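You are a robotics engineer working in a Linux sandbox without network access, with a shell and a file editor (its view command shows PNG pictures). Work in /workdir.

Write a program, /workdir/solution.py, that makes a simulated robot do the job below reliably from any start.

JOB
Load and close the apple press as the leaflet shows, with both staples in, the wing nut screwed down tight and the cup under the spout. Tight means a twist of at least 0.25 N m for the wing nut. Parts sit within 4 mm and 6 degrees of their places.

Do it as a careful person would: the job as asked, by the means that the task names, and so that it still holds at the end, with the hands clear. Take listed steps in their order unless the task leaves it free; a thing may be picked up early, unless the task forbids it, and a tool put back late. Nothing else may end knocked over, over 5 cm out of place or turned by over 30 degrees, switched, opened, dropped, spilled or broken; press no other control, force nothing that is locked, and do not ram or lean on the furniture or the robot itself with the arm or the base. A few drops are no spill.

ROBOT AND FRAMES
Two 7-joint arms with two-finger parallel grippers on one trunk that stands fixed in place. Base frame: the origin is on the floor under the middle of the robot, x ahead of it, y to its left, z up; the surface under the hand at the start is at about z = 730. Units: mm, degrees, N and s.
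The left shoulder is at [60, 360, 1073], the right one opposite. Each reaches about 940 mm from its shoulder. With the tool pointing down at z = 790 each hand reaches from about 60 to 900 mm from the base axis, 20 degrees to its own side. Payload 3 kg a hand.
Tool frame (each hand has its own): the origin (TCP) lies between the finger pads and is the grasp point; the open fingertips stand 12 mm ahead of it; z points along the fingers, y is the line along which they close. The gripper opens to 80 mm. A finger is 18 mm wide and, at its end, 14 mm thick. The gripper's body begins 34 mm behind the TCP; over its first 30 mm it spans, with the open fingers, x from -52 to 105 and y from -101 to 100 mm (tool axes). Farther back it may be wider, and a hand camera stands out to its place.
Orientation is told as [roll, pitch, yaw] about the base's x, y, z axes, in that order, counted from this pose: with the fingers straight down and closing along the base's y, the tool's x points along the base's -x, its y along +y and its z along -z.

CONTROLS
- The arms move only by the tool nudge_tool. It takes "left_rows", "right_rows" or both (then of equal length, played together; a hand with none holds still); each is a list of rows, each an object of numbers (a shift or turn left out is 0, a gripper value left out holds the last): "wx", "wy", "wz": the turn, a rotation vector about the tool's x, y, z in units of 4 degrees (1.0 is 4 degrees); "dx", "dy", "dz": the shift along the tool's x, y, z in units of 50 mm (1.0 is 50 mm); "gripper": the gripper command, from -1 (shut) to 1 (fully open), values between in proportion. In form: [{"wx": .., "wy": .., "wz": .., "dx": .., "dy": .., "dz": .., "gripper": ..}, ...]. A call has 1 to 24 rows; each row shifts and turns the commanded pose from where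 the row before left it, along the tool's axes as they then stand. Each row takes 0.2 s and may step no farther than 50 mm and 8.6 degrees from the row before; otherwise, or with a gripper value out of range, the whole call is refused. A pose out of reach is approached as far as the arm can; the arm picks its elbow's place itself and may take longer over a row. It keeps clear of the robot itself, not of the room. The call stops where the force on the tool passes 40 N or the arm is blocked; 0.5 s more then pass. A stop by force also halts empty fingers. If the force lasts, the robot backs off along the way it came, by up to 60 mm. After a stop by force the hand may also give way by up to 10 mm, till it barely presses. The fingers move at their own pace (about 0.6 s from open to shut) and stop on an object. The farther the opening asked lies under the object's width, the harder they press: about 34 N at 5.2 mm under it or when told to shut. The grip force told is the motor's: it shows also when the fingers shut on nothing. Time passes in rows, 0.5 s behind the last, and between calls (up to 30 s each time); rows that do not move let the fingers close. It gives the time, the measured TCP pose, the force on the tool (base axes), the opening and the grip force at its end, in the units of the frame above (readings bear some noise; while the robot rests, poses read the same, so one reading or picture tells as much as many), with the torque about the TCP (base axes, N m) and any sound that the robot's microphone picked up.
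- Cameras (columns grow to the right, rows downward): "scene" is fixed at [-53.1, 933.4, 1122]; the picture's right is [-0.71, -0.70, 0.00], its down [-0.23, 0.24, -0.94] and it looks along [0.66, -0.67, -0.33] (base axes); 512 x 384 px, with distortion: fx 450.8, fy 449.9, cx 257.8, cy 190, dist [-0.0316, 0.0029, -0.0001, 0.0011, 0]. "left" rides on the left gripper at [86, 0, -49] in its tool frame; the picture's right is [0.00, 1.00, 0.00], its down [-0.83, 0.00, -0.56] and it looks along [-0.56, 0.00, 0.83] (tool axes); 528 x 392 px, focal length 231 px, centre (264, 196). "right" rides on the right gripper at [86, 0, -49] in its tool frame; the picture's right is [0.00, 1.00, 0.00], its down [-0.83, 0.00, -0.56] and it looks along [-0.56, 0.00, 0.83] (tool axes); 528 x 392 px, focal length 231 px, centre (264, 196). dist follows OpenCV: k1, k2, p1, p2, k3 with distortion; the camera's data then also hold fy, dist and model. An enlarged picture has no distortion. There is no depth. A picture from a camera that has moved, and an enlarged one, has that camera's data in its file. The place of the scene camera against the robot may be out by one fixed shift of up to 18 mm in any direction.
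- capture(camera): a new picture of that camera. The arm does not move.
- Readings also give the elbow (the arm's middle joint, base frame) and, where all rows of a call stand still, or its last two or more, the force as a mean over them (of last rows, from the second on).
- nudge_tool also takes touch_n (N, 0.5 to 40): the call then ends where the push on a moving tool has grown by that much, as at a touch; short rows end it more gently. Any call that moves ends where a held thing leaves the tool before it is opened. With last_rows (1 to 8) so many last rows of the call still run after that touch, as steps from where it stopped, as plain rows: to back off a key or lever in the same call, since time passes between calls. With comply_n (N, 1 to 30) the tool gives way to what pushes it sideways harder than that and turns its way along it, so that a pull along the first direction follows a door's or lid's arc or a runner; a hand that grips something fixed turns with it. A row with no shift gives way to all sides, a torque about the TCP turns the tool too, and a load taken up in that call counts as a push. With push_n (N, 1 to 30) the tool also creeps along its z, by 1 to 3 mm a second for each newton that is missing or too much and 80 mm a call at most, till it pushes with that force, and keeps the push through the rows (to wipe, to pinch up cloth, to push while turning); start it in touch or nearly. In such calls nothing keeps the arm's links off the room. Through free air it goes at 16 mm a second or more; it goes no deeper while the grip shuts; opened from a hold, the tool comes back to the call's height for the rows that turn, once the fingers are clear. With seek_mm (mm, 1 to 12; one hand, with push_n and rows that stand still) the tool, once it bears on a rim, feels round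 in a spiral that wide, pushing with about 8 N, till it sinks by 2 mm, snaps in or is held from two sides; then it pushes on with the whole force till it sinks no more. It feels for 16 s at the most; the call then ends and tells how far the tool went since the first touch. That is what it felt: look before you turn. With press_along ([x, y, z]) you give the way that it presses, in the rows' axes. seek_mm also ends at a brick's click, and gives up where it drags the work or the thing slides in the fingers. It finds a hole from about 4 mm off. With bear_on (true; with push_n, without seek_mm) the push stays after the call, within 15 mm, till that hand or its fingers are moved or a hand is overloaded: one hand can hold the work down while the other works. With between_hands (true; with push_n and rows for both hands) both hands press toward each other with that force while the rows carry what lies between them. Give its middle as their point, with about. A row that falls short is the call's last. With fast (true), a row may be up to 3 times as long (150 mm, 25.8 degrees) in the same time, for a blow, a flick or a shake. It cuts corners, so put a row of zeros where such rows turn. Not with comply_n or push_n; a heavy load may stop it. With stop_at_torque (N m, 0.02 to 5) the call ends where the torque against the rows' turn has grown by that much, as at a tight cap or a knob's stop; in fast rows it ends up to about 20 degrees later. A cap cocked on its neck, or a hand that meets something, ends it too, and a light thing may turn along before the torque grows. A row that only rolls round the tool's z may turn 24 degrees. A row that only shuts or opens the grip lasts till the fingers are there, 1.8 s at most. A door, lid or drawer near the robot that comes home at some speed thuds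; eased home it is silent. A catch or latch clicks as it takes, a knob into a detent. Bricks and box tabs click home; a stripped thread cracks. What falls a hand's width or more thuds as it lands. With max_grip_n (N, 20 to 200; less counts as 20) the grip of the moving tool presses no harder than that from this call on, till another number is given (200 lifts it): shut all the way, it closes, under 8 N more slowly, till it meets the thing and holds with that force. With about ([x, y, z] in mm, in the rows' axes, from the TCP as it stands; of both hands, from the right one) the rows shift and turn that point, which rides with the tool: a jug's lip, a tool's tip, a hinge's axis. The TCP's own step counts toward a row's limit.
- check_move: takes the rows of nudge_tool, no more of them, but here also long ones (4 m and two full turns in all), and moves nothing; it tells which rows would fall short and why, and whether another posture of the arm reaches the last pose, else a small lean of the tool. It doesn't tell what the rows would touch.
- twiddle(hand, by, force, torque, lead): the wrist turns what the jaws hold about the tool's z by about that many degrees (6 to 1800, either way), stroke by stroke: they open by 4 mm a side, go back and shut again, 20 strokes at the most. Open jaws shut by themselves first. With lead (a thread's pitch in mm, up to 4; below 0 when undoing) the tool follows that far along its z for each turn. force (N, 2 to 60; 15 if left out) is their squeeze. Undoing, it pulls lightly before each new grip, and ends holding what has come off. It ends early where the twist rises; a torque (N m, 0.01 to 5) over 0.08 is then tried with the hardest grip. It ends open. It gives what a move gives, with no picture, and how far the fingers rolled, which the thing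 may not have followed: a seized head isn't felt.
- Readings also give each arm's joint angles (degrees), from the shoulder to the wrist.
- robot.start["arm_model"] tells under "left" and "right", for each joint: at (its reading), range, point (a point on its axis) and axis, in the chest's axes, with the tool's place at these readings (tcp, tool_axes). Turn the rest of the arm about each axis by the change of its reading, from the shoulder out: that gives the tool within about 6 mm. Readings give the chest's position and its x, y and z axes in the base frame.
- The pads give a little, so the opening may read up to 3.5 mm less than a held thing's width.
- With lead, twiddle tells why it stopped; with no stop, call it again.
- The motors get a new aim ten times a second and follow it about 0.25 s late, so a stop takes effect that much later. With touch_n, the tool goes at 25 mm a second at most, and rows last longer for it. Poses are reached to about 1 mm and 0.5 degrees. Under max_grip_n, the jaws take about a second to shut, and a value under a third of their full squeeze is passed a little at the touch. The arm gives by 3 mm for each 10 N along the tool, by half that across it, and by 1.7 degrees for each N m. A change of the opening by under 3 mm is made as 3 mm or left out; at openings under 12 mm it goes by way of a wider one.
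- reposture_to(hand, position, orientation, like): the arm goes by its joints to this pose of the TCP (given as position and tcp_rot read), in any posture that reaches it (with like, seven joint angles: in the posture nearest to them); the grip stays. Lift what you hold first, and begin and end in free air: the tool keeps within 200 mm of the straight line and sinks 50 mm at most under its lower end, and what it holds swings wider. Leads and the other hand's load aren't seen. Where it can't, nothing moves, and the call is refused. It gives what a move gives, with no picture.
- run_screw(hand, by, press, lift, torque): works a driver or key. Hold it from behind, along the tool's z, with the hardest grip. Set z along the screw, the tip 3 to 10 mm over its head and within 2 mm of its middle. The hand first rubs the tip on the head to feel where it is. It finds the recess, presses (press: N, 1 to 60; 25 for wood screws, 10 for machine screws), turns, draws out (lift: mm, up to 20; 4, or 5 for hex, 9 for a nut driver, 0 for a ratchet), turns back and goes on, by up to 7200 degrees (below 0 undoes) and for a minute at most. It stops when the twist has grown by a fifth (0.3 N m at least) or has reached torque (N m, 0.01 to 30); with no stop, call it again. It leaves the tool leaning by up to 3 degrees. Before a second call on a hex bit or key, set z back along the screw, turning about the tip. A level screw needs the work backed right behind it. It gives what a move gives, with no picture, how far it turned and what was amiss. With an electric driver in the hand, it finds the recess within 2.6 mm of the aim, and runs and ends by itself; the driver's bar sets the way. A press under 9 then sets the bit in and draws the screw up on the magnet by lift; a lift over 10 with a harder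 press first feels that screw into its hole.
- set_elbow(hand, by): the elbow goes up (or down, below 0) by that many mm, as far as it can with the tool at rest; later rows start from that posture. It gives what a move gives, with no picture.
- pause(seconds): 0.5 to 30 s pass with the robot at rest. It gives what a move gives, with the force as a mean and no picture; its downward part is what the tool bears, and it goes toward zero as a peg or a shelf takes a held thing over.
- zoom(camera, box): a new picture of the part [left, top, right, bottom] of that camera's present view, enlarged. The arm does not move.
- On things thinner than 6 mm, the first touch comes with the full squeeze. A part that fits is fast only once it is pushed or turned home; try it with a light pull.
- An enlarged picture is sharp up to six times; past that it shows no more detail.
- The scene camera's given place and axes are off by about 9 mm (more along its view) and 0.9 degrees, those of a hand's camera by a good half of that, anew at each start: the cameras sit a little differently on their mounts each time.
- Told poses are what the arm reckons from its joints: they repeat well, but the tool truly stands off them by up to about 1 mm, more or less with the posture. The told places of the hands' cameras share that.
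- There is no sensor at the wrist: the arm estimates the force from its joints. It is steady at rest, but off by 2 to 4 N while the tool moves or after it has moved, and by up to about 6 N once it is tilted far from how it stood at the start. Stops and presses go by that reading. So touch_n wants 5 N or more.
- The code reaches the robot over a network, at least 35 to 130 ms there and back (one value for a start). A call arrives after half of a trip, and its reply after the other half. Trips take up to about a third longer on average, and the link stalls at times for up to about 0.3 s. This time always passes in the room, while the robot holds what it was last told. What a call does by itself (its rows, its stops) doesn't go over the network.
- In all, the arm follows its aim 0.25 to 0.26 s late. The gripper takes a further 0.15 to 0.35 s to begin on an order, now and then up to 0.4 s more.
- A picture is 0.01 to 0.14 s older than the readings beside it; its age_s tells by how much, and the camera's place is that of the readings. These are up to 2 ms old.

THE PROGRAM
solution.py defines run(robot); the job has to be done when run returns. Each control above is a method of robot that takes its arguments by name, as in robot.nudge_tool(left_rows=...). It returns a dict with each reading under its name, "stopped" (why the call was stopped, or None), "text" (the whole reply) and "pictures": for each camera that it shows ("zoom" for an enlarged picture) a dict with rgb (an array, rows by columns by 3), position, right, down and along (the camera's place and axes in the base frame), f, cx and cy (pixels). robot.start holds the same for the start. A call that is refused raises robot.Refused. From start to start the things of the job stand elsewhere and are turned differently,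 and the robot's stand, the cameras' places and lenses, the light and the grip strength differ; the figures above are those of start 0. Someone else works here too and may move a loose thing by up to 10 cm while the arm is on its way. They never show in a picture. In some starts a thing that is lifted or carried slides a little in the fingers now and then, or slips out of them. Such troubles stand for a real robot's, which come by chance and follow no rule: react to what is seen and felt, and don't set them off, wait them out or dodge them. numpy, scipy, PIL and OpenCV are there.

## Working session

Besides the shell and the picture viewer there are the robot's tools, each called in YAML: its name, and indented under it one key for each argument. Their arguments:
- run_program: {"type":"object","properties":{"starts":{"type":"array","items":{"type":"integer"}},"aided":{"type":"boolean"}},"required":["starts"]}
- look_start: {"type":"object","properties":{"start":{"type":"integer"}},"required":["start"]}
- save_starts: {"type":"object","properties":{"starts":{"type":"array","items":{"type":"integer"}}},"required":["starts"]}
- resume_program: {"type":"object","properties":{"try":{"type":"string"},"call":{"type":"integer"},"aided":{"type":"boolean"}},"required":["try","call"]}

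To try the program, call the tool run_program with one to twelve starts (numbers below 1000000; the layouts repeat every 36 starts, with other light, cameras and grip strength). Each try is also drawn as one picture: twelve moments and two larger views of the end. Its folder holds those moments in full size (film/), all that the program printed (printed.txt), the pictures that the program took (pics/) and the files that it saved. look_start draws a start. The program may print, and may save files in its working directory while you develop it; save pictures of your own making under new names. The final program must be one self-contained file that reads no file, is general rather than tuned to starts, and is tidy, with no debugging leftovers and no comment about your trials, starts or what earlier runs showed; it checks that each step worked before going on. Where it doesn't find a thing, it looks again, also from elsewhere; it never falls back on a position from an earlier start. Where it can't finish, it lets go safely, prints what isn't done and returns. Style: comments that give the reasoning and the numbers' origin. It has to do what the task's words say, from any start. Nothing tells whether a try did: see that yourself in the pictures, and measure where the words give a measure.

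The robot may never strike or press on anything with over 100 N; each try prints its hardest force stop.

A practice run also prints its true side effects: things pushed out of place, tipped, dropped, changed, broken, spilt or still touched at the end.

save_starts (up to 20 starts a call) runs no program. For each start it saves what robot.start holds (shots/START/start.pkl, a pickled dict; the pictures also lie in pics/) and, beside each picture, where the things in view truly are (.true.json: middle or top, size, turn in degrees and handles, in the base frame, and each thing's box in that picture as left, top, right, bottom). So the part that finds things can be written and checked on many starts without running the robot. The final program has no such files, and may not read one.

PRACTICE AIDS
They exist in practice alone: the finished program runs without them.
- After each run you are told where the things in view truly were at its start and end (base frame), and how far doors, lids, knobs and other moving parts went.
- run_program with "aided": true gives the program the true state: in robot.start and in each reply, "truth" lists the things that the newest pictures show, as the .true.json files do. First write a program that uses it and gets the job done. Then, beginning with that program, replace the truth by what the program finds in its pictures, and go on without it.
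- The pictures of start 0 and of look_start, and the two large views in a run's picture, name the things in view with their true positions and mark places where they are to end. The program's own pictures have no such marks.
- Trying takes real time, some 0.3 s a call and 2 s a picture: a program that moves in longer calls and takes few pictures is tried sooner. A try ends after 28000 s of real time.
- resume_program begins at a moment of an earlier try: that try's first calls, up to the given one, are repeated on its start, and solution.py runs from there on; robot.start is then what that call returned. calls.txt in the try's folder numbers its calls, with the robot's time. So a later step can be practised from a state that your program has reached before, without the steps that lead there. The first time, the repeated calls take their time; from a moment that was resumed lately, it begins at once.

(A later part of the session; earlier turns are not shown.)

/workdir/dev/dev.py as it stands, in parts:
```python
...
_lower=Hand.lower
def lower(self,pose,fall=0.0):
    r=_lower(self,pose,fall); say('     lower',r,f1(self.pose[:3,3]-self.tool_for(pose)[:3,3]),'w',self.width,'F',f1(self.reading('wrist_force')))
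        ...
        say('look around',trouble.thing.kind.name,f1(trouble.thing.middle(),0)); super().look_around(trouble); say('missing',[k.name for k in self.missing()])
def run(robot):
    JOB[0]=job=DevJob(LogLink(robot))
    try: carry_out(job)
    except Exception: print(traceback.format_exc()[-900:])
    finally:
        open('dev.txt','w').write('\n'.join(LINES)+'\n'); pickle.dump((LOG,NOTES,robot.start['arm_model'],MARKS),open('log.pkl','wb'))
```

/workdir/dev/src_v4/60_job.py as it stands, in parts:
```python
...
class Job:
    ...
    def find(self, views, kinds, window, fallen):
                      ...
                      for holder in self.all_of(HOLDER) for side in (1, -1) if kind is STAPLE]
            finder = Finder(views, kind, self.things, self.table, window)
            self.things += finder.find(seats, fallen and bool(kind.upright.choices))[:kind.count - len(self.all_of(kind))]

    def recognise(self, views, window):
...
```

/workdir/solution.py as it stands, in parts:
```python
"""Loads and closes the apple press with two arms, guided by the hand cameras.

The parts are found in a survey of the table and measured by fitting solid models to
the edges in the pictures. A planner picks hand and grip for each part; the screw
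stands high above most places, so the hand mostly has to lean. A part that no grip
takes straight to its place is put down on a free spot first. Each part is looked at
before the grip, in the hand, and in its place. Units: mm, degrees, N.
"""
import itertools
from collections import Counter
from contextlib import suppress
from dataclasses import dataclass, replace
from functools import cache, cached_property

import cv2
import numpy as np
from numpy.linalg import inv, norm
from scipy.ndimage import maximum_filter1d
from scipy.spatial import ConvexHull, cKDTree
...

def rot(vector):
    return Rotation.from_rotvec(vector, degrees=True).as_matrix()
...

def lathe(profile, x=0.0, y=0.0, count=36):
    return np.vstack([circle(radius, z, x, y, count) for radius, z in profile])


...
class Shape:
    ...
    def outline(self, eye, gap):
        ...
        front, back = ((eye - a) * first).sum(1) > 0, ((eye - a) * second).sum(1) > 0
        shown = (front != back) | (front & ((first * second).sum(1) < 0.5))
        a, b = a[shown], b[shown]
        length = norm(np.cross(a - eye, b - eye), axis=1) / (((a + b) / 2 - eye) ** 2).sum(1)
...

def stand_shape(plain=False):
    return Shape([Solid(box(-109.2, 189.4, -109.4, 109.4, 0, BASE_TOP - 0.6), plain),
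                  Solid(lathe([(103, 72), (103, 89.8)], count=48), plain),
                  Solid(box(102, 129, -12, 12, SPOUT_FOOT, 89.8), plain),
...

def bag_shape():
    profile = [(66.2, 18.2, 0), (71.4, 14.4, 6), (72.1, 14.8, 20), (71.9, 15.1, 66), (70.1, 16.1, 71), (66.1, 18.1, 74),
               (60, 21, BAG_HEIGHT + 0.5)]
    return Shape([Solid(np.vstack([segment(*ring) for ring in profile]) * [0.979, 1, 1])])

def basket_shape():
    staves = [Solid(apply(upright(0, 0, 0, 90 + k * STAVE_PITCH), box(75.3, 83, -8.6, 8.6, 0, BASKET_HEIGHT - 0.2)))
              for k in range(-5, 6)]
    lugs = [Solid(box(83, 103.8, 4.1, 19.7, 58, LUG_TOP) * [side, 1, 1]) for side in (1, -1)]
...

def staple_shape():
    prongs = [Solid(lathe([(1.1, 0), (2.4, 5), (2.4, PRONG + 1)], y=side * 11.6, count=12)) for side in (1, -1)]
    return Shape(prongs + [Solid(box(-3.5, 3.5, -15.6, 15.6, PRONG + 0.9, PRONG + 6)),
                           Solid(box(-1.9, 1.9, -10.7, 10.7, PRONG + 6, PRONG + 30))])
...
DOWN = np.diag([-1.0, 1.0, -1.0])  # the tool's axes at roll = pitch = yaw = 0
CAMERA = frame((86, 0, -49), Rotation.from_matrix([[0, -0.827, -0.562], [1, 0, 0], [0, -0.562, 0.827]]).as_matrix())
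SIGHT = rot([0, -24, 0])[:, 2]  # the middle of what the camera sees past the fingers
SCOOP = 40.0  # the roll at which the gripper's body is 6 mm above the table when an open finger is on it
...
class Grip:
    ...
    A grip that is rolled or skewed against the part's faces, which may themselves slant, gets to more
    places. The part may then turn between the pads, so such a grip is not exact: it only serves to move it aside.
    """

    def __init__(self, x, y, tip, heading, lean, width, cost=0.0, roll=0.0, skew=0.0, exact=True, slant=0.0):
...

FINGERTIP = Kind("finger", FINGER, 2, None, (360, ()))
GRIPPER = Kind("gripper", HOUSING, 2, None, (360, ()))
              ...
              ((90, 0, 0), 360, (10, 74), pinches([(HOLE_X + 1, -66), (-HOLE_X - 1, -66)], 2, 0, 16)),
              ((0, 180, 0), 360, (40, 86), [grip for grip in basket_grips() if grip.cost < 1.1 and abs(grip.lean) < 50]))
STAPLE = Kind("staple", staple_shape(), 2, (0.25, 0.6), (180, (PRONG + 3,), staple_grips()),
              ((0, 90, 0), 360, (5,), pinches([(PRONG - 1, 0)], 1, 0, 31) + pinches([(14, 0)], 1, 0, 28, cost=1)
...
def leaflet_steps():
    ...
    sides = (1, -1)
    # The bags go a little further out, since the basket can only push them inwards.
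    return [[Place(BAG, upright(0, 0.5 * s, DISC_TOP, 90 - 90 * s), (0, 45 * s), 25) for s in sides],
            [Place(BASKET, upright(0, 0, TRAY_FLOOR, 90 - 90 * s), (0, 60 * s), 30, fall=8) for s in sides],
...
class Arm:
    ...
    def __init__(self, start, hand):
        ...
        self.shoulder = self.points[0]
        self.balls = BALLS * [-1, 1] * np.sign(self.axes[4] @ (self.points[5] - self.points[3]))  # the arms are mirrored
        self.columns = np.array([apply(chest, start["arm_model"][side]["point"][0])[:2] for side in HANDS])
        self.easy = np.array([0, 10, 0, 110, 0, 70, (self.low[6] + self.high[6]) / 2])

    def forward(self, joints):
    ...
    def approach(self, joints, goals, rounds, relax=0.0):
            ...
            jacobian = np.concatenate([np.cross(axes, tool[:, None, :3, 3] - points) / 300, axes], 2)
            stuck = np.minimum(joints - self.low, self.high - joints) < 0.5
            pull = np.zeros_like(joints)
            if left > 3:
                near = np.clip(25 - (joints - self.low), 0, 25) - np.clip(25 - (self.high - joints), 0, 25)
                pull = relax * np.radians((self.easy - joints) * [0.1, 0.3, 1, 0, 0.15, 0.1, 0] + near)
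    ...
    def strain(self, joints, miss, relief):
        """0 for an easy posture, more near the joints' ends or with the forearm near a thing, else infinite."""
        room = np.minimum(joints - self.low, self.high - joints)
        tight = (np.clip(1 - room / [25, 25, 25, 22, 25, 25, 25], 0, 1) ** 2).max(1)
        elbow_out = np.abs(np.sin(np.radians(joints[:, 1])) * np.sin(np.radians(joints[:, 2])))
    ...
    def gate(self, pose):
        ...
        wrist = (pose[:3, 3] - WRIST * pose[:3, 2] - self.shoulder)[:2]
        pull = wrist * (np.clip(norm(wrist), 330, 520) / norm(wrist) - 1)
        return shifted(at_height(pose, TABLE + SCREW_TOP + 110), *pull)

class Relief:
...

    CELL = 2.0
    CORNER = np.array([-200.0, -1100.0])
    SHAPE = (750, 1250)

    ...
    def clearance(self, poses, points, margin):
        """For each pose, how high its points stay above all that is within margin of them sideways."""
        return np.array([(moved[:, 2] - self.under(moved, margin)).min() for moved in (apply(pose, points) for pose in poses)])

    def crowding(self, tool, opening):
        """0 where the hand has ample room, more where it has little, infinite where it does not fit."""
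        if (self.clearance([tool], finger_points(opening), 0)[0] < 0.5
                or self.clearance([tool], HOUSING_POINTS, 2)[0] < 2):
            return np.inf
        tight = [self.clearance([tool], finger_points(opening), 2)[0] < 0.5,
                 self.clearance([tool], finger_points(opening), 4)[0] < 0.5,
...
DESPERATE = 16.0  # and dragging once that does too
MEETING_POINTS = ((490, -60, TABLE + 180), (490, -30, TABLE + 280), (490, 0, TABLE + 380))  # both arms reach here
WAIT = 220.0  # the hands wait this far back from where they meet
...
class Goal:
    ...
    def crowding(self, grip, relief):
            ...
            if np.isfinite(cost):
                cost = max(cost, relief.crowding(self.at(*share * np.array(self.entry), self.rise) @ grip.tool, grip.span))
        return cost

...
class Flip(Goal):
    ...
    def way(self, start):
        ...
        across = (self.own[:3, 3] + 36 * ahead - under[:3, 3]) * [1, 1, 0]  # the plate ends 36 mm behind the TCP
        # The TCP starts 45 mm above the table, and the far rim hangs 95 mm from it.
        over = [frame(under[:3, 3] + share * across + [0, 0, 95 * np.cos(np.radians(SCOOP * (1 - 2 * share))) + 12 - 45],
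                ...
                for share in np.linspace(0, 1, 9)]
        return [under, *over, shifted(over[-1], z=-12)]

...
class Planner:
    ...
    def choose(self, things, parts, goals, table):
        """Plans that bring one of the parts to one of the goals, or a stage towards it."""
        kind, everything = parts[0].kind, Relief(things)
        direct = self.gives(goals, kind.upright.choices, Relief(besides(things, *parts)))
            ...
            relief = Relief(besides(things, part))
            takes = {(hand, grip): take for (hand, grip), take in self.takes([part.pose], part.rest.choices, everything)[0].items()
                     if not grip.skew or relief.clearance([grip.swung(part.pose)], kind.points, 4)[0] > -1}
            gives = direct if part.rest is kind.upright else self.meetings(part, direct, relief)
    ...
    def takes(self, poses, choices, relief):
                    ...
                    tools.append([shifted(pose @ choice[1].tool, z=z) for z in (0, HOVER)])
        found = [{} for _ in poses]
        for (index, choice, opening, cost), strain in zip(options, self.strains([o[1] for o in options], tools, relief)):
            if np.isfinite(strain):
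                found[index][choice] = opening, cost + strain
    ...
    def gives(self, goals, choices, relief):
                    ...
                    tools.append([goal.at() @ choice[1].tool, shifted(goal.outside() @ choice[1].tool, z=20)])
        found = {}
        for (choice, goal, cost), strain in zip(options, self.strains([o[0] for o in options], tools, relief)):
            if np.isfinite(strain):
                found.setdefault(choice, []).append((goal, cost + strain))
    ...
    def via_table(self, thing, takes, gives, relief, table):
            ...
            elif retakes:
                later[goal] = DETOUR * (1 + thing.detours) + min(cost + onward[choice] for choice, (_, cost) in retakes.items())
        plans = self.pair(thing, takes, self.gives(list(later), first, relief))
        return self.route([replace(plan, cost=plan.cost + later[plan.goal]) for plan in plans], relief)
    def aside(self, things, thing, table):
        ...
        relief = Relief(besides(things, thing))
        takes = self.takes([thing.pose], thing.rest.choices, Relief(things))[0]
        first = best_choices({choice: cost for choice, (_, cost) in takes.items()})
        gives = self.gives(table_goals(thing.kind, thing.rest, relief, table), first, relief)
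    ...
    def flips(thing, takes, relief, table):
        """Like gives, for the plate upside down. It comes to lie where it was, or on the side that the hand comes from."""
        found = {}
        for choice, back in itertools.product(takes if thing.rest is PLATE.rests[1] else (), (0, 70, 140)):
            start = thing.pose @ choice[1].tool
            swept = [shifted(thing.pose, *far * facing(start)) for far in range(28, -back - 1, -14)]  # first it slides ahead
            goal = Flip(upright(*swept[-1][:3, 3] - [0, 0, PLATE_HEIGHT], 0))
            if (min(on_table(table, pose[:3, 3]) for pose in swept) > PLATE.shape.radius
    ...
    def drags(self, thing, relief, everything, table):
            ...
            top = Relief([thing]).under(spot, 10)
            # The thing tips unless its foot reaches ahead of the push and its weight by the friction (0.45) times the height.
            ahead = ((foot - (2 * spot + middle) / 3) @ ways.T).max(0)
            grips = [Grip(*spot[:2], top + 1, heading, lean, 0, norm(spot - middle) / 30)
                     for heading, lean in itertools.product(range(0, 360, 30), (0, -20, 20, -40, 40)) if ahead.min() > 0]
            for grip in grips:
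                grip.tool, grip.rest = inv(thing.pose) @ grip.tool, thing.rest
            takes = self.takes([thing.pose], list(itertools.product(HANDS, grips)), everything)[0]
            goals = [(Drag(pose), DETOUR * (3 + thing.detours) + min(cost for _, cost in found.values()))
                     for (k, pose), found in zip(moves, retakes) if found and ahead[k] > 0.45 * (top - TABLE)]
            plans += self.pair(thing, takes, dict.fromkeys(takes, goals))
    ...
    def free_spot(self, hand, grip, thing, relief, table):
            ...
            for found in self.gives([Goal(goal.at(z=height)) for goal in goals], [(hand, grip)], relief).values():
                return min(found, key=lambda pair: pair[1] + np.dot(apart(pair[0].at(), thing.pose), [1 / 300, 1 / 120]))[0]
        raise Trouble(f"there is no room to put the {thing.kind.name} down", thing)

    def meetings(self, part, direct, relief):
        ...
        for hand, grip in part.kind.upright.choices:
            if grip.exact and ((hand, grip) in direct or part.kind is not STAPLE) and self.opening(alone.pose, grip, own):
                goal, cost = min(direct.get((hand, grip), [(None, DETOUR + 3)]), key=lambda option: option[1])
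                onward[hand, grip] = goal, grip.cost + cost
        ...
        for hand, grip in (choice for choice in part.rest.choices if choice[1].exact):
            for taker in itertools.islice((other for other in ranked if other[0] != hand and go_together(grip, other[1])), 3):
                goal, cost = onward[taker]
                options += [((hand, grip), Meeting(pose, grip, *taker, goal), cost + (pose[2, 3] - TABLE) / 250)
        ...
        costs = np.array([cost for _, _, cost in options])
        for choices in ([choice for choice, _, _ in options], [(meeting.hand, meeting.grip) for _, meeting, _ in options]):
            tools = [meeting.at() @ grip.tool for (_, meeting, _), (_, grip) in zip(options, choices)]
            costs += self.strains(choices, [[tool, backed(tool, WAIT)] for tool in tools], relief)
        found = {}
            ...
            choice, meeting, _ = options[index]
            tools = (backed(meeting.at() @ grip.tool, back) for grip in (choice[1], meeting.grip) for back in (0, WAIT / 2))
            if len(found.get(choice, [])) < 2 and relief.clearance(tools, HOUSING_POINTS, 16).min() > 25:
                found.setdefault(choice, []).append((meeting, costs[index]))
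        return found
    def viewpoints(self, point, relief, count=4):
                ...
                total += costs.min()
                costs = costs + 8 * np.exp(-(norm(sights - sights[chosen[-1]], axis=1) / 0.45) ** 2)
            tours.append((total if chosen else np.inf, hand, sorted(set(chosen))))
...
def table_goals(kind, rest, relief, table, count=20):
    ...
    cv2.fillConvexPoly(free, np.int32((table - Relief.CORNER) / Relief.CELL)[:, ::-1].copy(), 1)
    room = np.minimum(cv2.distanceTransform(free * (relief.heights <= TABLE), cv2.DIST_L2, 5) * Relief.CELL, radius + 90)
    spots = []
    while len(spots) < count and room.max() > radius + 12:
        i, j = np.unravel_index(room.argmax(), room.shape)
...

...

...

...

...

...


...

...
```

```bash
cd /workdir && export OMP_NUM_THREADS=1 OPENBLAS_NUM_THREADS=1 && (python3 tmp/p1.py 3 17 > tmp/before1.txt 2>&1 & python3 tmp/p3.py 5 > tmp/before2.txt 2>&1; wait) ; cat > tmp/edit10.py <<'EOF'
import sys; sys.path.insert(0,'/workdir/tmp')
from ed import Ed
e=Ed('10')
e.cut('"""Loads and closes','import itertools','''"""Loads and closes the apple press with two arms, guided by the hand cameras.

The order is the leaflet's: bags, basket halves, staples, boards, two layers of blocks,
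thrust plate, wing nut, cup.

The parts are found in a survey of the table and measured by fitting solid models to
the edges in the pictures. A planner picks hand and grip for each part; the screw
stands high above most places, so the hand mostly has to lean. A part that no grip
takes straight to its place is put down on a free spot first, or drawn to one.

Each part is looked at before the grip, in the hand, and in its place. Whatever does not
agree with the plan raises a Trouble; the hands then let go and look again from several
sides. A part that has tipped over is righted by passing it from hand to hand, and one
that was pushed out of its place is put on anew, after what lies on it has been taken off.

Units: mm, degrees, N. A frame or pose is a 4 x 4 matrix, in the base frame unless told otherwise.
"""
''')
e.rep('''def rot(vector):''','''def rot(vector):''')
e.rep('''def lathe(profile, x=0.0, y=0.0, count=36):
''','''def lathe(profile, x=0.0, y=0.0, count=36):
    """Points of a round body, from pairs of radius and height."""
''')
e.rep('''        shown = (front != back) | (front & ((first * second).sum(1) < 0.5))
''','''        shown = (front != back) | (front & ((first * second).sum(1) < 0.5))  # a crease under 60 degrees hardly shows
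''')

e=Ed('20')
e.rep('''def bag_shape():
    profile =''','''def bag_shape():
    # Radius, flat side and height of its sections; they are 2 % narrower than a circle's segment.
    profile =''')
e.rep('''def basket_shape():
''','''def basket_shape():
    # Eleven staves, and at each end a lug with a hole for a staple's prong.
''')
e.rep('''def staple_shape():
''','''def staple_shape():
    # Two pointed prongs, their bridge, and a tab to hold it by.
''')
e.rep('''def stand_shape(plain=False):
''','''def stand_shape(plain=False):
    # Base board, tray, spout and screw; the ring that marks the cup's place, and the tray's inner rim.
''')
e.rep('''CAMERA = frame((86, 0, -49), Rotation.from_matrix([[0, -0.827, -0.562], [1, 0, 0], [0, -0.562, 0.827]]).as_matrix())
''','''# A hand camera in the tool's frame, from the task.
CAMERA = frame((86, 0, -49), Rotation.from_matrix([[0, -0.827, -0.562], [1, 0, 0], [0, -0.562, 0.827]]).as_matrix())
''')
e.rep('''    places. The part may then turn between the pads, so such a grip is not exact: it only serves to move it aside.
    """''','''    places. The part may then turn between the pads, so such a grip is not exact: it only serves to move it aside.
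    width is the part's between the pads, span the room that it takes between them before they shut.
    """''')
e.rep('''              ((0, 180, 0), 360, (40, 86), [grip for grip in basket_grips() if grip.cost < 1.1 and abs(grip.lean) < 50]))''',
'''              ((0, 180, 0), 360, (40, 86),
               [grip for grip in basket_grips() if grip.cost < 1.1 and abs(grip.lean) < 50]))''')
e.rep('''FINGERTIP = Kind("finger"''','''# The rests follow from each shape: the faces, and pairs of edges, on which it can come to lie.
FINGERTIP = Kind("finger"''')
e.rep('''    # The bags go a little further out, since the basket can only push them inwards.
''','''    # The ways in keep each part off the screw and clear of the tray's rim or of the layer below.
    # The bags go a little further out, since the basket can only push them inwards.
''')

e=Ed('30')
e.rep('''        self.balls = BALLS * [-1, 1] * np.sign(self.axes[4] @ (self.points[5] - self.points[3]))  # the arms are mirrored
''','''        mirror = np.sign(self.axes[4] @ (self.points[5] - self.points[3]))  # the two arms are mirror images
        self.balls = mirror * BALLS * [-1, 1]
''')
e.rep('''        self.easy = np.array([0, 10, 0, 110, 0, 70, (self.low[6] + self.high[6]) / 2])
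''','''        self.easy = np.array([0, 10, 0, 110, 0, 70, (self.low[6] + self.high[6]) / 2])  # elbow up, tool down
''')
e.rep('''            stuck = np.minimum(joints - self.low, self.high - joints) < 0.5
            pull = np.zeros_like(joints)
            if left > 3:
''','''            stuck = np.minimum(joints - self.low, self.high - joints) < 0.5
            pull = np.zeros_like(joints)
            if left > 3:  # the last rounds are left to the goal alone
''')
e.rep('''        room = np.minimum(joints - self.low, self.high - joints)
        tight =''','''        # The robot's control picks the elbow's place itself, so a joint is wanted some 25 degrees from its ends.
        room = np.minimum(joints - self.low, self.high - joints)
        tight =''')
e.rep('''        pull = wrist * (np.clip(norm(wrist), 330, 520) / norm(wrist) - 1)
''','''        pull = wrist * (np.clip(norm(wrist), 330, 520) / norm(wrist) - 1)  # the elbow is half bent there
''')
e.rep('''    CELL = 2.0
    CORNER = np.array([-200.0, -1100.0])
''','''    CELL = 2.0
    CORNER = np.array([-200.0, -1100.0])  # the grid covers what the hands reach in front of the robot
''')
e.rep('''        return np.array([(moved[:, 2] - self.under(moved, margin)).min() for moved in (apply(pose, points) for pose in poses)])
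''','''        clouds = (apply(pose, points) for pose in poses)
        return np.array([(cloud[:, 2] - self.under(cloud, margin)).min() for cloud in clouds])
''')
e.rep('''        """0 where the hand has ample room, more where it has little, infinite where it does not fit."""
''','''        """0 where the hand has ample room, more where it has little, infinite where it does not fit.

        Things are measured to about 1 mm and the arm adds as much, so less room than that costs the most.
        """
''')
e.rep('''                cost = max(cost, relief.crowding(self.at(*share * np.array(self.entry), self.rise) @ grip.tool, grip.span))
''','''                tool = self.at(*share * np.array(self.entry), self.rise) @ grip.tool
                cost = max(cost, relief.crowding(tool, grip.span))
''')
e.cut('''        # The TCP starts 45 mm above the table''','''        return [under, *over''','''        over = []
        for share in np.linspace(0, 1, 9):
            # The far rim hangs 95 mm from the TCP, which starts 45 mm above the table.
            up = 95 * np.cos(np.radians(SCOOP * (1 - 2 * share))) + 12 - 45
            roll = rot(2 * SCOOP * share * np.cross(ahead, [0, 0, -1]))
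            over.append(frame(under[:3, 3] + share * across + [0, 0, up], roll @ start[:3, :3]))
''')
e.rep('''        """Plans that bring one of the parts to one of the goals, or a stage towards it."""
''','''        """Plans that bring one of the parts to one of the goals, or a stage towards it."""
''')
e.rep('''            takes = {(hand, grip): take for (hand, grip), take in self.takes([part.pose], part.rest.choices, everything)[0].items()
                     if not grip.skew''','''            (takes,) = self.takes([part.pose], part.rest.choices, everything)
            takes = {(hand, grip): take for (hand, grip), take in takes.items()
                     if not grip.skew''')
e.rep('''        found = [{} for _ in poses]
        for (index, choice, opening, cost), strain in zip(options, self.strains([o[1] for o in options], tools, relief)):
''','''        found, strains = [{} for _ in poses], self.strains([option[1] for option in options], tools, relief)
        for (index, choice, opening, cost), strain in zip(options, strains):
''')
e.rep('''        found = {}
        for (choice, goal, cost), strain in zip(options, self.strains([o[0] for o in options], tools, relief)):
''','''        found, strains = {}, self.strains([option[0] for option in options], tools, relief)
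        for (choice, goal, cost), strain in zip(options, strains):
''')
e.rep('''                later[goal] = DETOUR * (1 + thing.detours) + min(cost + onward[choice] for choice, (_, cost) in retakes.items())
''','''                second_leg = min(cost + onward[choice] for choice, (_, cost) in retakes.items())
                later[goal] = DETOUR * (1 + thing.detours) + second_leg
''')
e.rep('''        takes = self.takes([thing.pose], thing.rest.choices, Relief(things))[0]
''','''        (takes,) = self.takes([thing.pose], thing.rest.choices, Relief(things))
''')
e.rep('''        """Like gives, for the plate upside down. It comes to lie where it was, or on the side that the hand comes from."""
''','''        """Like gives, for the plate upside down. It comes to lie where it was, or further back where there is room."""
''')
e.rep('''            swept = [shifted(thing.pose, *far * facing(start)) for far in range(28, -back - 1, -14)]  # first it slides ahead
''','''            # As its rim rises, the closing finger first slides it ahead by up to 28 mm.
            swept = [shifted(thing.pose, *far * facing(start)) for far in range(28, -back - 1, -14)]
''')
e.rep('''            # The thing tips unless its foot reaches ahead of the push and its weight by the friction (0.45) times the height.
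''','''            # It tips unless its foot reaches ahead of the push and its weight by the friction times the height.
''')
e.rep('''            grips = [Grip(*spot[:2], top + 1, heading, lean, 0, norm(spot - middle) / 30)
                     for heading, lean in itertools.product(range(0, 360, 30), (0, -20, 20, -40, 40)) if ahead.min() > 0]
''','''            if ahead.min() <= 0:
                continue
            grips = [Grip(*spot[:2], top + 1, heading, lean, 0, norm(spot - middle) / 30)
                     for heading, lean in itertools.product(range(0, 360, 30), (0, -20, 20, -40, 40))]
''')
e.rep('''            takes = self.takes([thing.pose], list(itertools.product(HANDS, grips)), everything)[0]
''','''            (takes,) = self.takes([thing.pose], list(itertools.product(HANDS, grips)), everything)
''')
e.rep('''if found and ahead[k] > 0.45 * (top - TABLE)]''','''if found and ahead[k] > FRICTION * (top - TABLE)]''')
e.rep('''MEETING_POINTS =''','''FRICTION = 0.45  # of wood or cloth on a table top
MEETING_POINTS =''')
e.rep('''                return min(found, key=lambda pair: pair[1] + np.dot(apart(pair[0].at(), thing.pose), [1 / 300, 1 / 120]))[0]
''','''                # A way of 300 mm, or a turn of 120 degrees, costs 1.
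                costs = {goal: cost + np.dot(apart(goal.at(), thing.pose), [1 / 300, 1 / 120]) for goal, cost in found}
                return min(costs, key=costs.get)
''')
e.rep('''            if grip.exact and ((hand, grip) in direct or part.kind is not STAPLE) and self.opening(alone.pose, grip, own):
''','''            leads_on = (hand, grip) in direct or part.kind is not STAPLE  # a staple does not stand on the table
            if grip.exact and leads_on and self.opening(alone.pose, grip, own):
''')
e.rep('''            for taker in itertools.islice((other for other in ranked if other[0] != hand and go_together(grip, other[1])), 3):
''','''            takers = (other for other in ranked if other[0] != hand and go_together(grip, other[1]))
            for taker in itertools.islice(takers, 3):
''')
e.rep('''        for choices in ([choice for choice, _, _ in options], [(meeting.hand, meeting.grip) for _, meeting, _ in options]):
''','''        for choices in ([choice for choice, _, _ in options],
                        [(meeting.hand, meeting.grip) for _, meeting, _ in options]):
''')
e.rep('''            tools = (backed(meeting.at() @ grip.tool, back) for grip in (choice[1], meeting.grip) for back in (0, WAIT / 2))
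''','''            tools = (backed(meeting.at() @ grip.tool, back)
                     for grip in (choice[1], meeting.grip) for back in (0, WAIT / 2))
''')
e.rep('''                costs = costs + 8 * np.exp(-(norm(sights''','''                # A view from within some 25 degrees of a chosen one adds little.
                costs = costs + 8 * np.exp(-(norm(sights''')
e.rep('''    room = np.minimum(cv2.distanceTransform(free * (relief.heights <= TABLE), cv2.DIST_L2, 5) * Relief.CELL, radius + 90)
    spots = []
''','''    room = cv2.distanceTransform(free * (relief.heights <= TABLE), cv2.DIST_L2, 5) * Relief.CELL
    room, spots = np.minimum(room, radius + 90), []  # that much is enough for the gripper's body all round
''')

e=Ed('40')
e.rep('''            stopped = self.link.call("nudge_tool", **{f"{self.name}_rows": rows[first:first + 24]}, **options)["stopped"]
''','''            reply = self.link.call("nudge_tool", **{f"{self.name}_rows": rows[first:first + 24]}, **options)
            stopped = reply["stopped"]
''')
e.rep('''            if slipped or self.width < 2:
''','''            if slipped or self.width < 2:  # the thinnest thing that is held, a staple's tab, is 4 mm
''')
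e.rep('''        slack = 4 if grip.exact else 9
''','''        slack = 4 if grip.exact else 9  # the pads give by up to 3.5 mm; a skewed part may also turn
''')
e.rep('''            raise Trouble(f"the jaws shut to {self.width:.0f} mm on the {thing.kind.name}, not to {grip.width:.0f}", thing)
''','''            raise Trouble(f"the jaws shut to {self.width:.0f} mm on the {thing.kind.name}, not {grip.width:.0f}", thing)
''')
e.cut('''    def turn_over(self, flip):''','''    def lower(self''','''    def turn_over(self, flip):
        """Scoops up the plate's rim as the jaws shut, rolls it over and lets it down on its other face."""
        # The lower the finger goes, the deeper it gets under the rim; so it feels for the table and backs off it.
        self.feel(shifted(self.pose, z=-4), step=1.2)
        start = shifted(self.pose, z=1.7)
        under, *over, down = flip.way(start)
        self.move(start, under, step=2.0)
        self.jaws(0)
        if self.width > 3:  # the disc is 6 mm thick
            self.move(*over, step=6.0, turn=4.0)
            self.feel(shifted(down, z=-10), step=2.0)
        for opening in (20, 50, 80):  # the rim comes down with the lower finger
            self.jaws(opening)
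        self.move(shifted(self.pose, z=HOVER), step=15.0)

''')
e.rep('''        """Lowers the held part by feel to about this pose and tells whether it got down there."""
''','''        """Lowers the held part by feel to about this pose and tells whether it got down there.

        The last 6 mm go slowly, since a stop takes effect 0.25 s late. Heights are known to about
        2 mm, and a part that rests on an edge or a rim stays higher than that.
        """
''')
e.rep('''    def move(self, *way, step=40.0, turn=8.0, **options):
''','''    def move(self, *way, step=40.0, turn=8.0, **options):
        """Moves through the frames of the way, in rows within the task's 50 mm and 8.6 degrees."""
''')

e=Ed('50')
e.rep('''    crest = cv2.Canny(np.int16(100 * slope * np.cos(angle)), np.int16(100 * slope * np.sin(angle)), 1, 1, L2gradient=True)
    return energy, energy * ((crest > 0) * strength(slope, cv2.GaussianBlur(colours[..., 0], (0, 0), 2)) / size)[..., None]
''','''    gradient = np.int16(100 * slope * np.cos(angle)), np.int16(100 * slope * np.sin(angle))
    crest = cv2.Canny(*gradient, 1, 1, L2gradient=True) > 0
    return energy, energy * (crest * strength(slope, cv2.GaussianBlur(colours[..., 0], (0, 0), 2)) / size)[..., None]
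''')
e.rep('''            self.blurred[blur] = np.int16(1000 * spread_out(self.thin, blur))  # half the memory
''','''            self.blurred[blur] = np.int16(1000 * spread_out(self.thin, blur))  # in thousandths, to save memory
''')
e.rep('''        body.move(steps[np.argmax(''','''        # Of two steps that fit about alike, the one that stays nearer to where the body was is taken.
        body.move(steps[np.argmax(''')
e.rep('''            maps = [cv2.copyMakeBorder(room * self.map_at(lift + z), *[border] * 4, cv2.BORDER_CONSTANT) for z in rest.levels]
''','''            maps = [cv2.copyMakeBorder(room * self.map_at(lift + z), *[border] * 4, cv2.BORDER_CONSTANT)
                    for z in rest.levels]
''')
e.rep('''            yield rest.at(*(self.window[0] + CELL * np.array([column, row])), TABLE + float(heights[best]), rest.yaws[turn])
''','''            x, y = self.window[0] + CELL * np.array([column, row])
            yield rest.at(x, y, TABLE + float(heights[best]), rest.yaws[turn])
            # What lies within 40 degrees and 18 mm of this guess is the same guess.
''')
e.rep('''        colours = np.concatenate([sample(view.likeness(self.kind), view.project(points[view.sees(points, self.known, view.free)]))
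                                  for view in self.views])
''','''        pixels = (view.project(points[view.sees(points, self.known, view.free)]) for view in self.views)
        colours = np.concatenate([sample(view.likeness(self.kind), seen) for view, seen in zip(self.views, pixels)])
''')
e.rep('''                    yield from ((thing, 0.0) for thing in self.level_fits(thing.rest.at(*lying[:2, 3], TABLE, yaw_of(lying))))
''','''                    levelled = thing.rest.at(*lying[:2, 3], TABLE, yaw_of(lying))
                    yield from ((thing, 0.0) for thing in self.level_fits(levelled))
''')

e=Ed('60')
e.cut('STATIONS = {"right"','OTHER_STATIONS','''STATIONS = {"right": [(680, -300, 0, 0), (640, -60, 25, 0),
                      (450, -380, -70, 20), (450, -60, 60, 20), (560, -200, 160, 20)],
            "left": [(680, 250, 0, 0), (640, 600, 25, 0),
                     (430, 620, 70, 20), (450, 200, -60, 20), (560, 400, -160, 20)]}
''')
e.rep('''# Where the hands survey the table from, 360 mm above it: x, y, heading and lean.
''','''# Where the hands survey the table from: x, y, heading and lean. From 360 mm above it, well over
# the screw, the views overlap so that each spot is seen from several sides.
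''')
e.rep('''        hand.move(*hand.arm.best_way(hand.joints, hand.pose, [hand.arm.gate(hand.pose)], self.relief(hand), hand.load())[1])
''','''        gate = hand.arm.gate(hand.pose)
        _, way, _ = hand.arm.best_way(hand.joints, hand.pose, [gate], self.relief(hand), hand.load())
        hand.move(*way)
''')
e.rep('''            found = Finder(views, kind, self.things, self.table, window).find(seats, fallen and bool(kind.upright.choices))
''','''            finder = Finder(views, kind, self.things, self.table, window)
            found = finder.find(seats, fallen and bool(kind.upright.choices))  # only what is carried can fall
''')
e.rep('''            if norm(other.middle() - planned) < 260 and''','''            # The gripper's body and a part, with the way that it may have been moved, span 260 mm.
            if norm(other.middle() - planned) < 260 and''')
e.rep('''        if (locate([hand.look()], [Thing(thing.kind, thing.pose)], besides(self.things, thing), [thing.slack(2)]) or 1) < GONE:
''','''        copy = Thing(thing.kind, thing.pose)
        if (locate([hand.look()], [copy], besides(self.things, thing), [thing.slack(2)]) or 1) < GONE:
''')
e.rep('''            return level_pose @ frame(tip + [0, 0, height], axes @ rot([-side * tilt, 0, 0])) @ frame((0, -side * HOLE_Y, 0))

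''','''            at_tip = frame(tip + [0, 0, height], axes @ rot([-side * tilt, 0, 0]))
            return level_pose @ at_tip @ frame((0, -side * HOLE_Y, 0))

        # Tilted by 15 degrees, the other prong, 24 mm away, is 6 mm higher: still clear when this one is 4 mm in.
''')
e.rep('''        if isinstance(goal, (Drag, Flip)):
            hand.draw(goal.at() @ plan.grip.tool) if isinstance(goal, Drag) else hand.turn_over(goal)
            thing.pose''','''        if isinstance(goal, (Drag, Flip)):
            if isinstance(goal, Drag):
                hand.draw(goal.at() @ plan.grip.tool)
            else:
                hand.turn_over(goal)
            thing.pose''')
e.rep('''            thing.pose = upright(*hand.pose[:2, 3], hand.pose[2, 3] - hand.grip.tool[2, 3], yaw_of(hand.pose @ hand.held))
''','''            foot = hand.pose[:3, 3] - [0, 0, hand.grip.tool[2, 3]]
            thing.pose = upright(*foot, yaw_of(hand.pose @ hand.held))
''')
e.rep('''            hand.jaws(56)
            hand.move(shifted(hand.pose, z=34))
''','''            hand.jaws(NUT_OPENING)
            hand.move(shifted(hand.pose, z=OVER_WINGS))
''')
e.rep('''        hand.jaws(56)
        self.travel(hand, [shifted(nut.pose @ grip.tool, z=34)])
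''','''        hand.jaws(NUT_OPENING)
        self.travel(hand, [shifted(nut.pose @ grip.tool, z=OVER_WINGS)])
''')
e.rep('''MOST_ATTEMPTS =''','''NUT_OPENING, OVER_WINGS = 56.0, 34.0  # between two strokes the fingers clear the nut's hub and wings by 10 mm
MOST_ATTEMPTS =''')
e.rep('''        takes = self.planner.takes([nut.pose], [choice for choice in NUT.upright.choices if choice[1].exact], Relief(self.things))[0]
''','''        choices = [choice for choice in NUT.upright.choices if choice[1].exact]
        (takes,) = self.planner.takes([nut.pose], choices, Relief(self.things))
''')
e.rep('''        # Parts that lie on the tray (103 mm in radius) but not in their places are in the way. The top one comes off first.
''','''        # Parts on the tray (103 mm in radius) but not in their places are in the way. The top one comes off first.
''')
e.rep('''        self.survey()
        self.load()

    def load(self):
        troubles''','''        self.survey()
        troubles''')
e.rep('''    def work(self):
''','''    def work(self):
        """Goes through the steps. After each trouble it recovers, and plans anew from what it then sees."""
''')
e.rep('''    def leave(self):
''','''    def leave(self):
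        """Lets go safely of what is still held, and takes the hands clear of the table."""
''')
e.cut('def carry_out(job):',None,'''def run(robot):
    job = Job(Link(robot))
    for action in (job.work, job.leave):
        try:
            action()
        except Exception as error:  # whatever it is, the hands still have to let go
            print(f"Giving up: {error}.")
    undone = ", ".join(place.kind.name for places in job.undone() for place in places)
    print(f"Not done, since these are not in place: {undone}." if undone else
          "The press is loaded and closed, the wing nut is tight and the cup is under the spout.")
''')
Ed('/workdir/dev/dev.py').cut('def run(robot):',None,'''_run,_Job,_Link=run,Job,Link
def traced(action):
    def wrapped(self):
        try: action(self)
        except Trouble: raise
        except Exception: print(traceback.format_exc()[-900:]); raise
    return wrapped
DevJob.work,DevJob.leave=traced(Job.work),traced(Job.leave)
def run(robot):
    global Job,Link
    JOB[0]=job=DevJob(LogLink(robot)); Job,Link=(lambda link:job),(lambda robot:None)
    try: _run(robot)
    finally:
        open('dev.txt','w').write('\\n'.join(LINES)+'\\n'); pickle.dump((LOG,NOTES,robot.start['arm_model'],MARKS),open('log.pkl','wb'))
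''')
EOF
python3 tmp/edit10.py && ./dev/build.sh && awk 'length>120{print FILENAME":"FNR": "$0}' dev/src/*.py; (python3 tmp/p1.py 3 17 > tmp/after1.txt 2>&1 & python3 tmp/p3.py 5 > tmp/after2.txt 2>&1; wait); diff tmp/before1.txt tmp/after1.txt; diff tmp/before2.txt tmp/after2.txt; cat tmp/after1.txt; wc solution.py
```

```text
1,2c1,2
< 3 18 21 bag:l25/2 bag:l25/2 bas:l45/3 bas:l52/4 sta:l0/0 sta:l20/2 boa:l0/1 boa:r0/1 blo:l24/2 blo:r24/2 blo:l24/2 blo:r24/2 thr:r0/0 win:r0/1 cup:l0/5>T cup:r-21/2
< 17 18 23 bag:l25/2 bag:l-30~/6>T bag:l25/2 bas:l45/3 bas:l52/4 sta:l0/0 sta:l0/1 boa:l0/1 boa:r0/1 blo:r24/2 blo:r24/2 blo:r24/1 blo:l24/2 thr:l-20/0 win:r0/0 cup:l-10/5
---
> 3 18 22 bag:l25/2 bag:l25/2 bas:l45/3 bas:l52/4 sta:l0/0 sta:l20/2 boa:l0/1 boa:r0/1 blo:l24/2 blo:r24/2 blo:l24/2 blo:r24/2 thr:r0/0 win:r0/1 cup:l0/5>T cup:r-21/2
> 17 18 25 bag:l25/2 bag:l-30~/6>T bag:l25/2 bas:l45/3 bas:l52/4 sta:l0/0 sta:l0/1 boa:l0/1 boa:r0/1 blo:r24/2 blo:r24/2 blo:r24/1 blo:l24/2 thr:l-20/0 win:r0/0 cup:l-10/5
4,5c4,5
< 5 basket half 2 [413. 679.] 9 bas:l0/8>D bas:l-20/11@121>r0>T bas:l45/5
< 5 basket half 3 [297. 739.] 9 bas:l0/9@251>r0>T bas:l45/5
---
> 5 basket half 2 [413. 679.] 10 bas:l0/8>D bas:l-20/11@121>r0>T bas:l45/5
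> 5 basket half 3 [297. 739.] 10 bas:l0/9@251>r0>T bas:l45/5
13c13
< 5 cup 2 [634. 844.] 5 cup:l0/4@283>r-28
---
> 5 cup 2 [634. 844.] 6 cup:l0/4@283>r-28
3 18 22 bag:l25/2 bag:l25/2 bas:l45/3 bas:l52/4 sta:l0/0 sta:l20/2 boa:l0/1 boa:r0/1 blo:l24/2 blo:r24/2 blo:l24/2 blo:r24/2 thr:r0/0 win:r0/1 cup:l0/5>T cup:r-21/2
17 18 25 bag:l25/2 bag:l-30~/6>T bag:l25/2 bas:l45/3 bas:l52/4 sta:l0/0 sta:l0/1 boa:l0/1 boa:r0/1 blo:r24/2 blo:r24/2 blo:r24/1 blo:l24/2 thr:l-20/0 win:r0/0 cup:l-10/5
  2438  16070 127380 solution.py
```

```bash
cd /workdir && python3 - <<'EOF'
import sys; sys.path.insert(0,'/workdir/tmp')
from ed import Ed
Ed('60').rep("# The gripper's body and a part, with the way that it may have been moved, span 260 mm.","# 260 mm are half the gripper's body, a part's radius, and the most that the part is moved by.").rep("# between two strokes the fingers clear the nut's hub and wings by 10 mm","# between two strokes the fingers keep 10 mm or more off hub and wings")
EOF
./dev/build.sh && rm -rf dev/src_v8 && cp -r dev/src dev/src_v8 && cp solution.py dev/solution_v8.py && grep -nE "open\(|pickle|truth|DEV" solution.py; awk 'length>120' solution.py | wc -l; cat tmp/e2.py
```

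```text
0
# compact end truth on stdin: tag, then letter x y yaw ... (S stand H half G bag B board T staple L lower U upper P plate C cup N nut); heights checked by eye
import sys,re; src=open('/workdir/tmp/end.py').read(); exec(src[:src.index("if sys.argv[1]=='-'")])
K=dict(S=('press stand',854),H=('basket half',850),G=('pomace bag',847),B=('press board',898),T=('basket staple',880),L=('press block',907),U=('press block',929),P=('thrust plate',950),C=('juice cup',770),N=('wing nut',975))
for l in sys.stdin:
    if l.strip(): report(l.split()[0],[(K[m[0]][0],[float(m[1]),float(m[2]),K[m[0]][1]],float(m[3] or 0)) for m in re.findall(r'([A-Z])(-?\d+) (-?\d+)(?: (-?\d+))?',l)])
```

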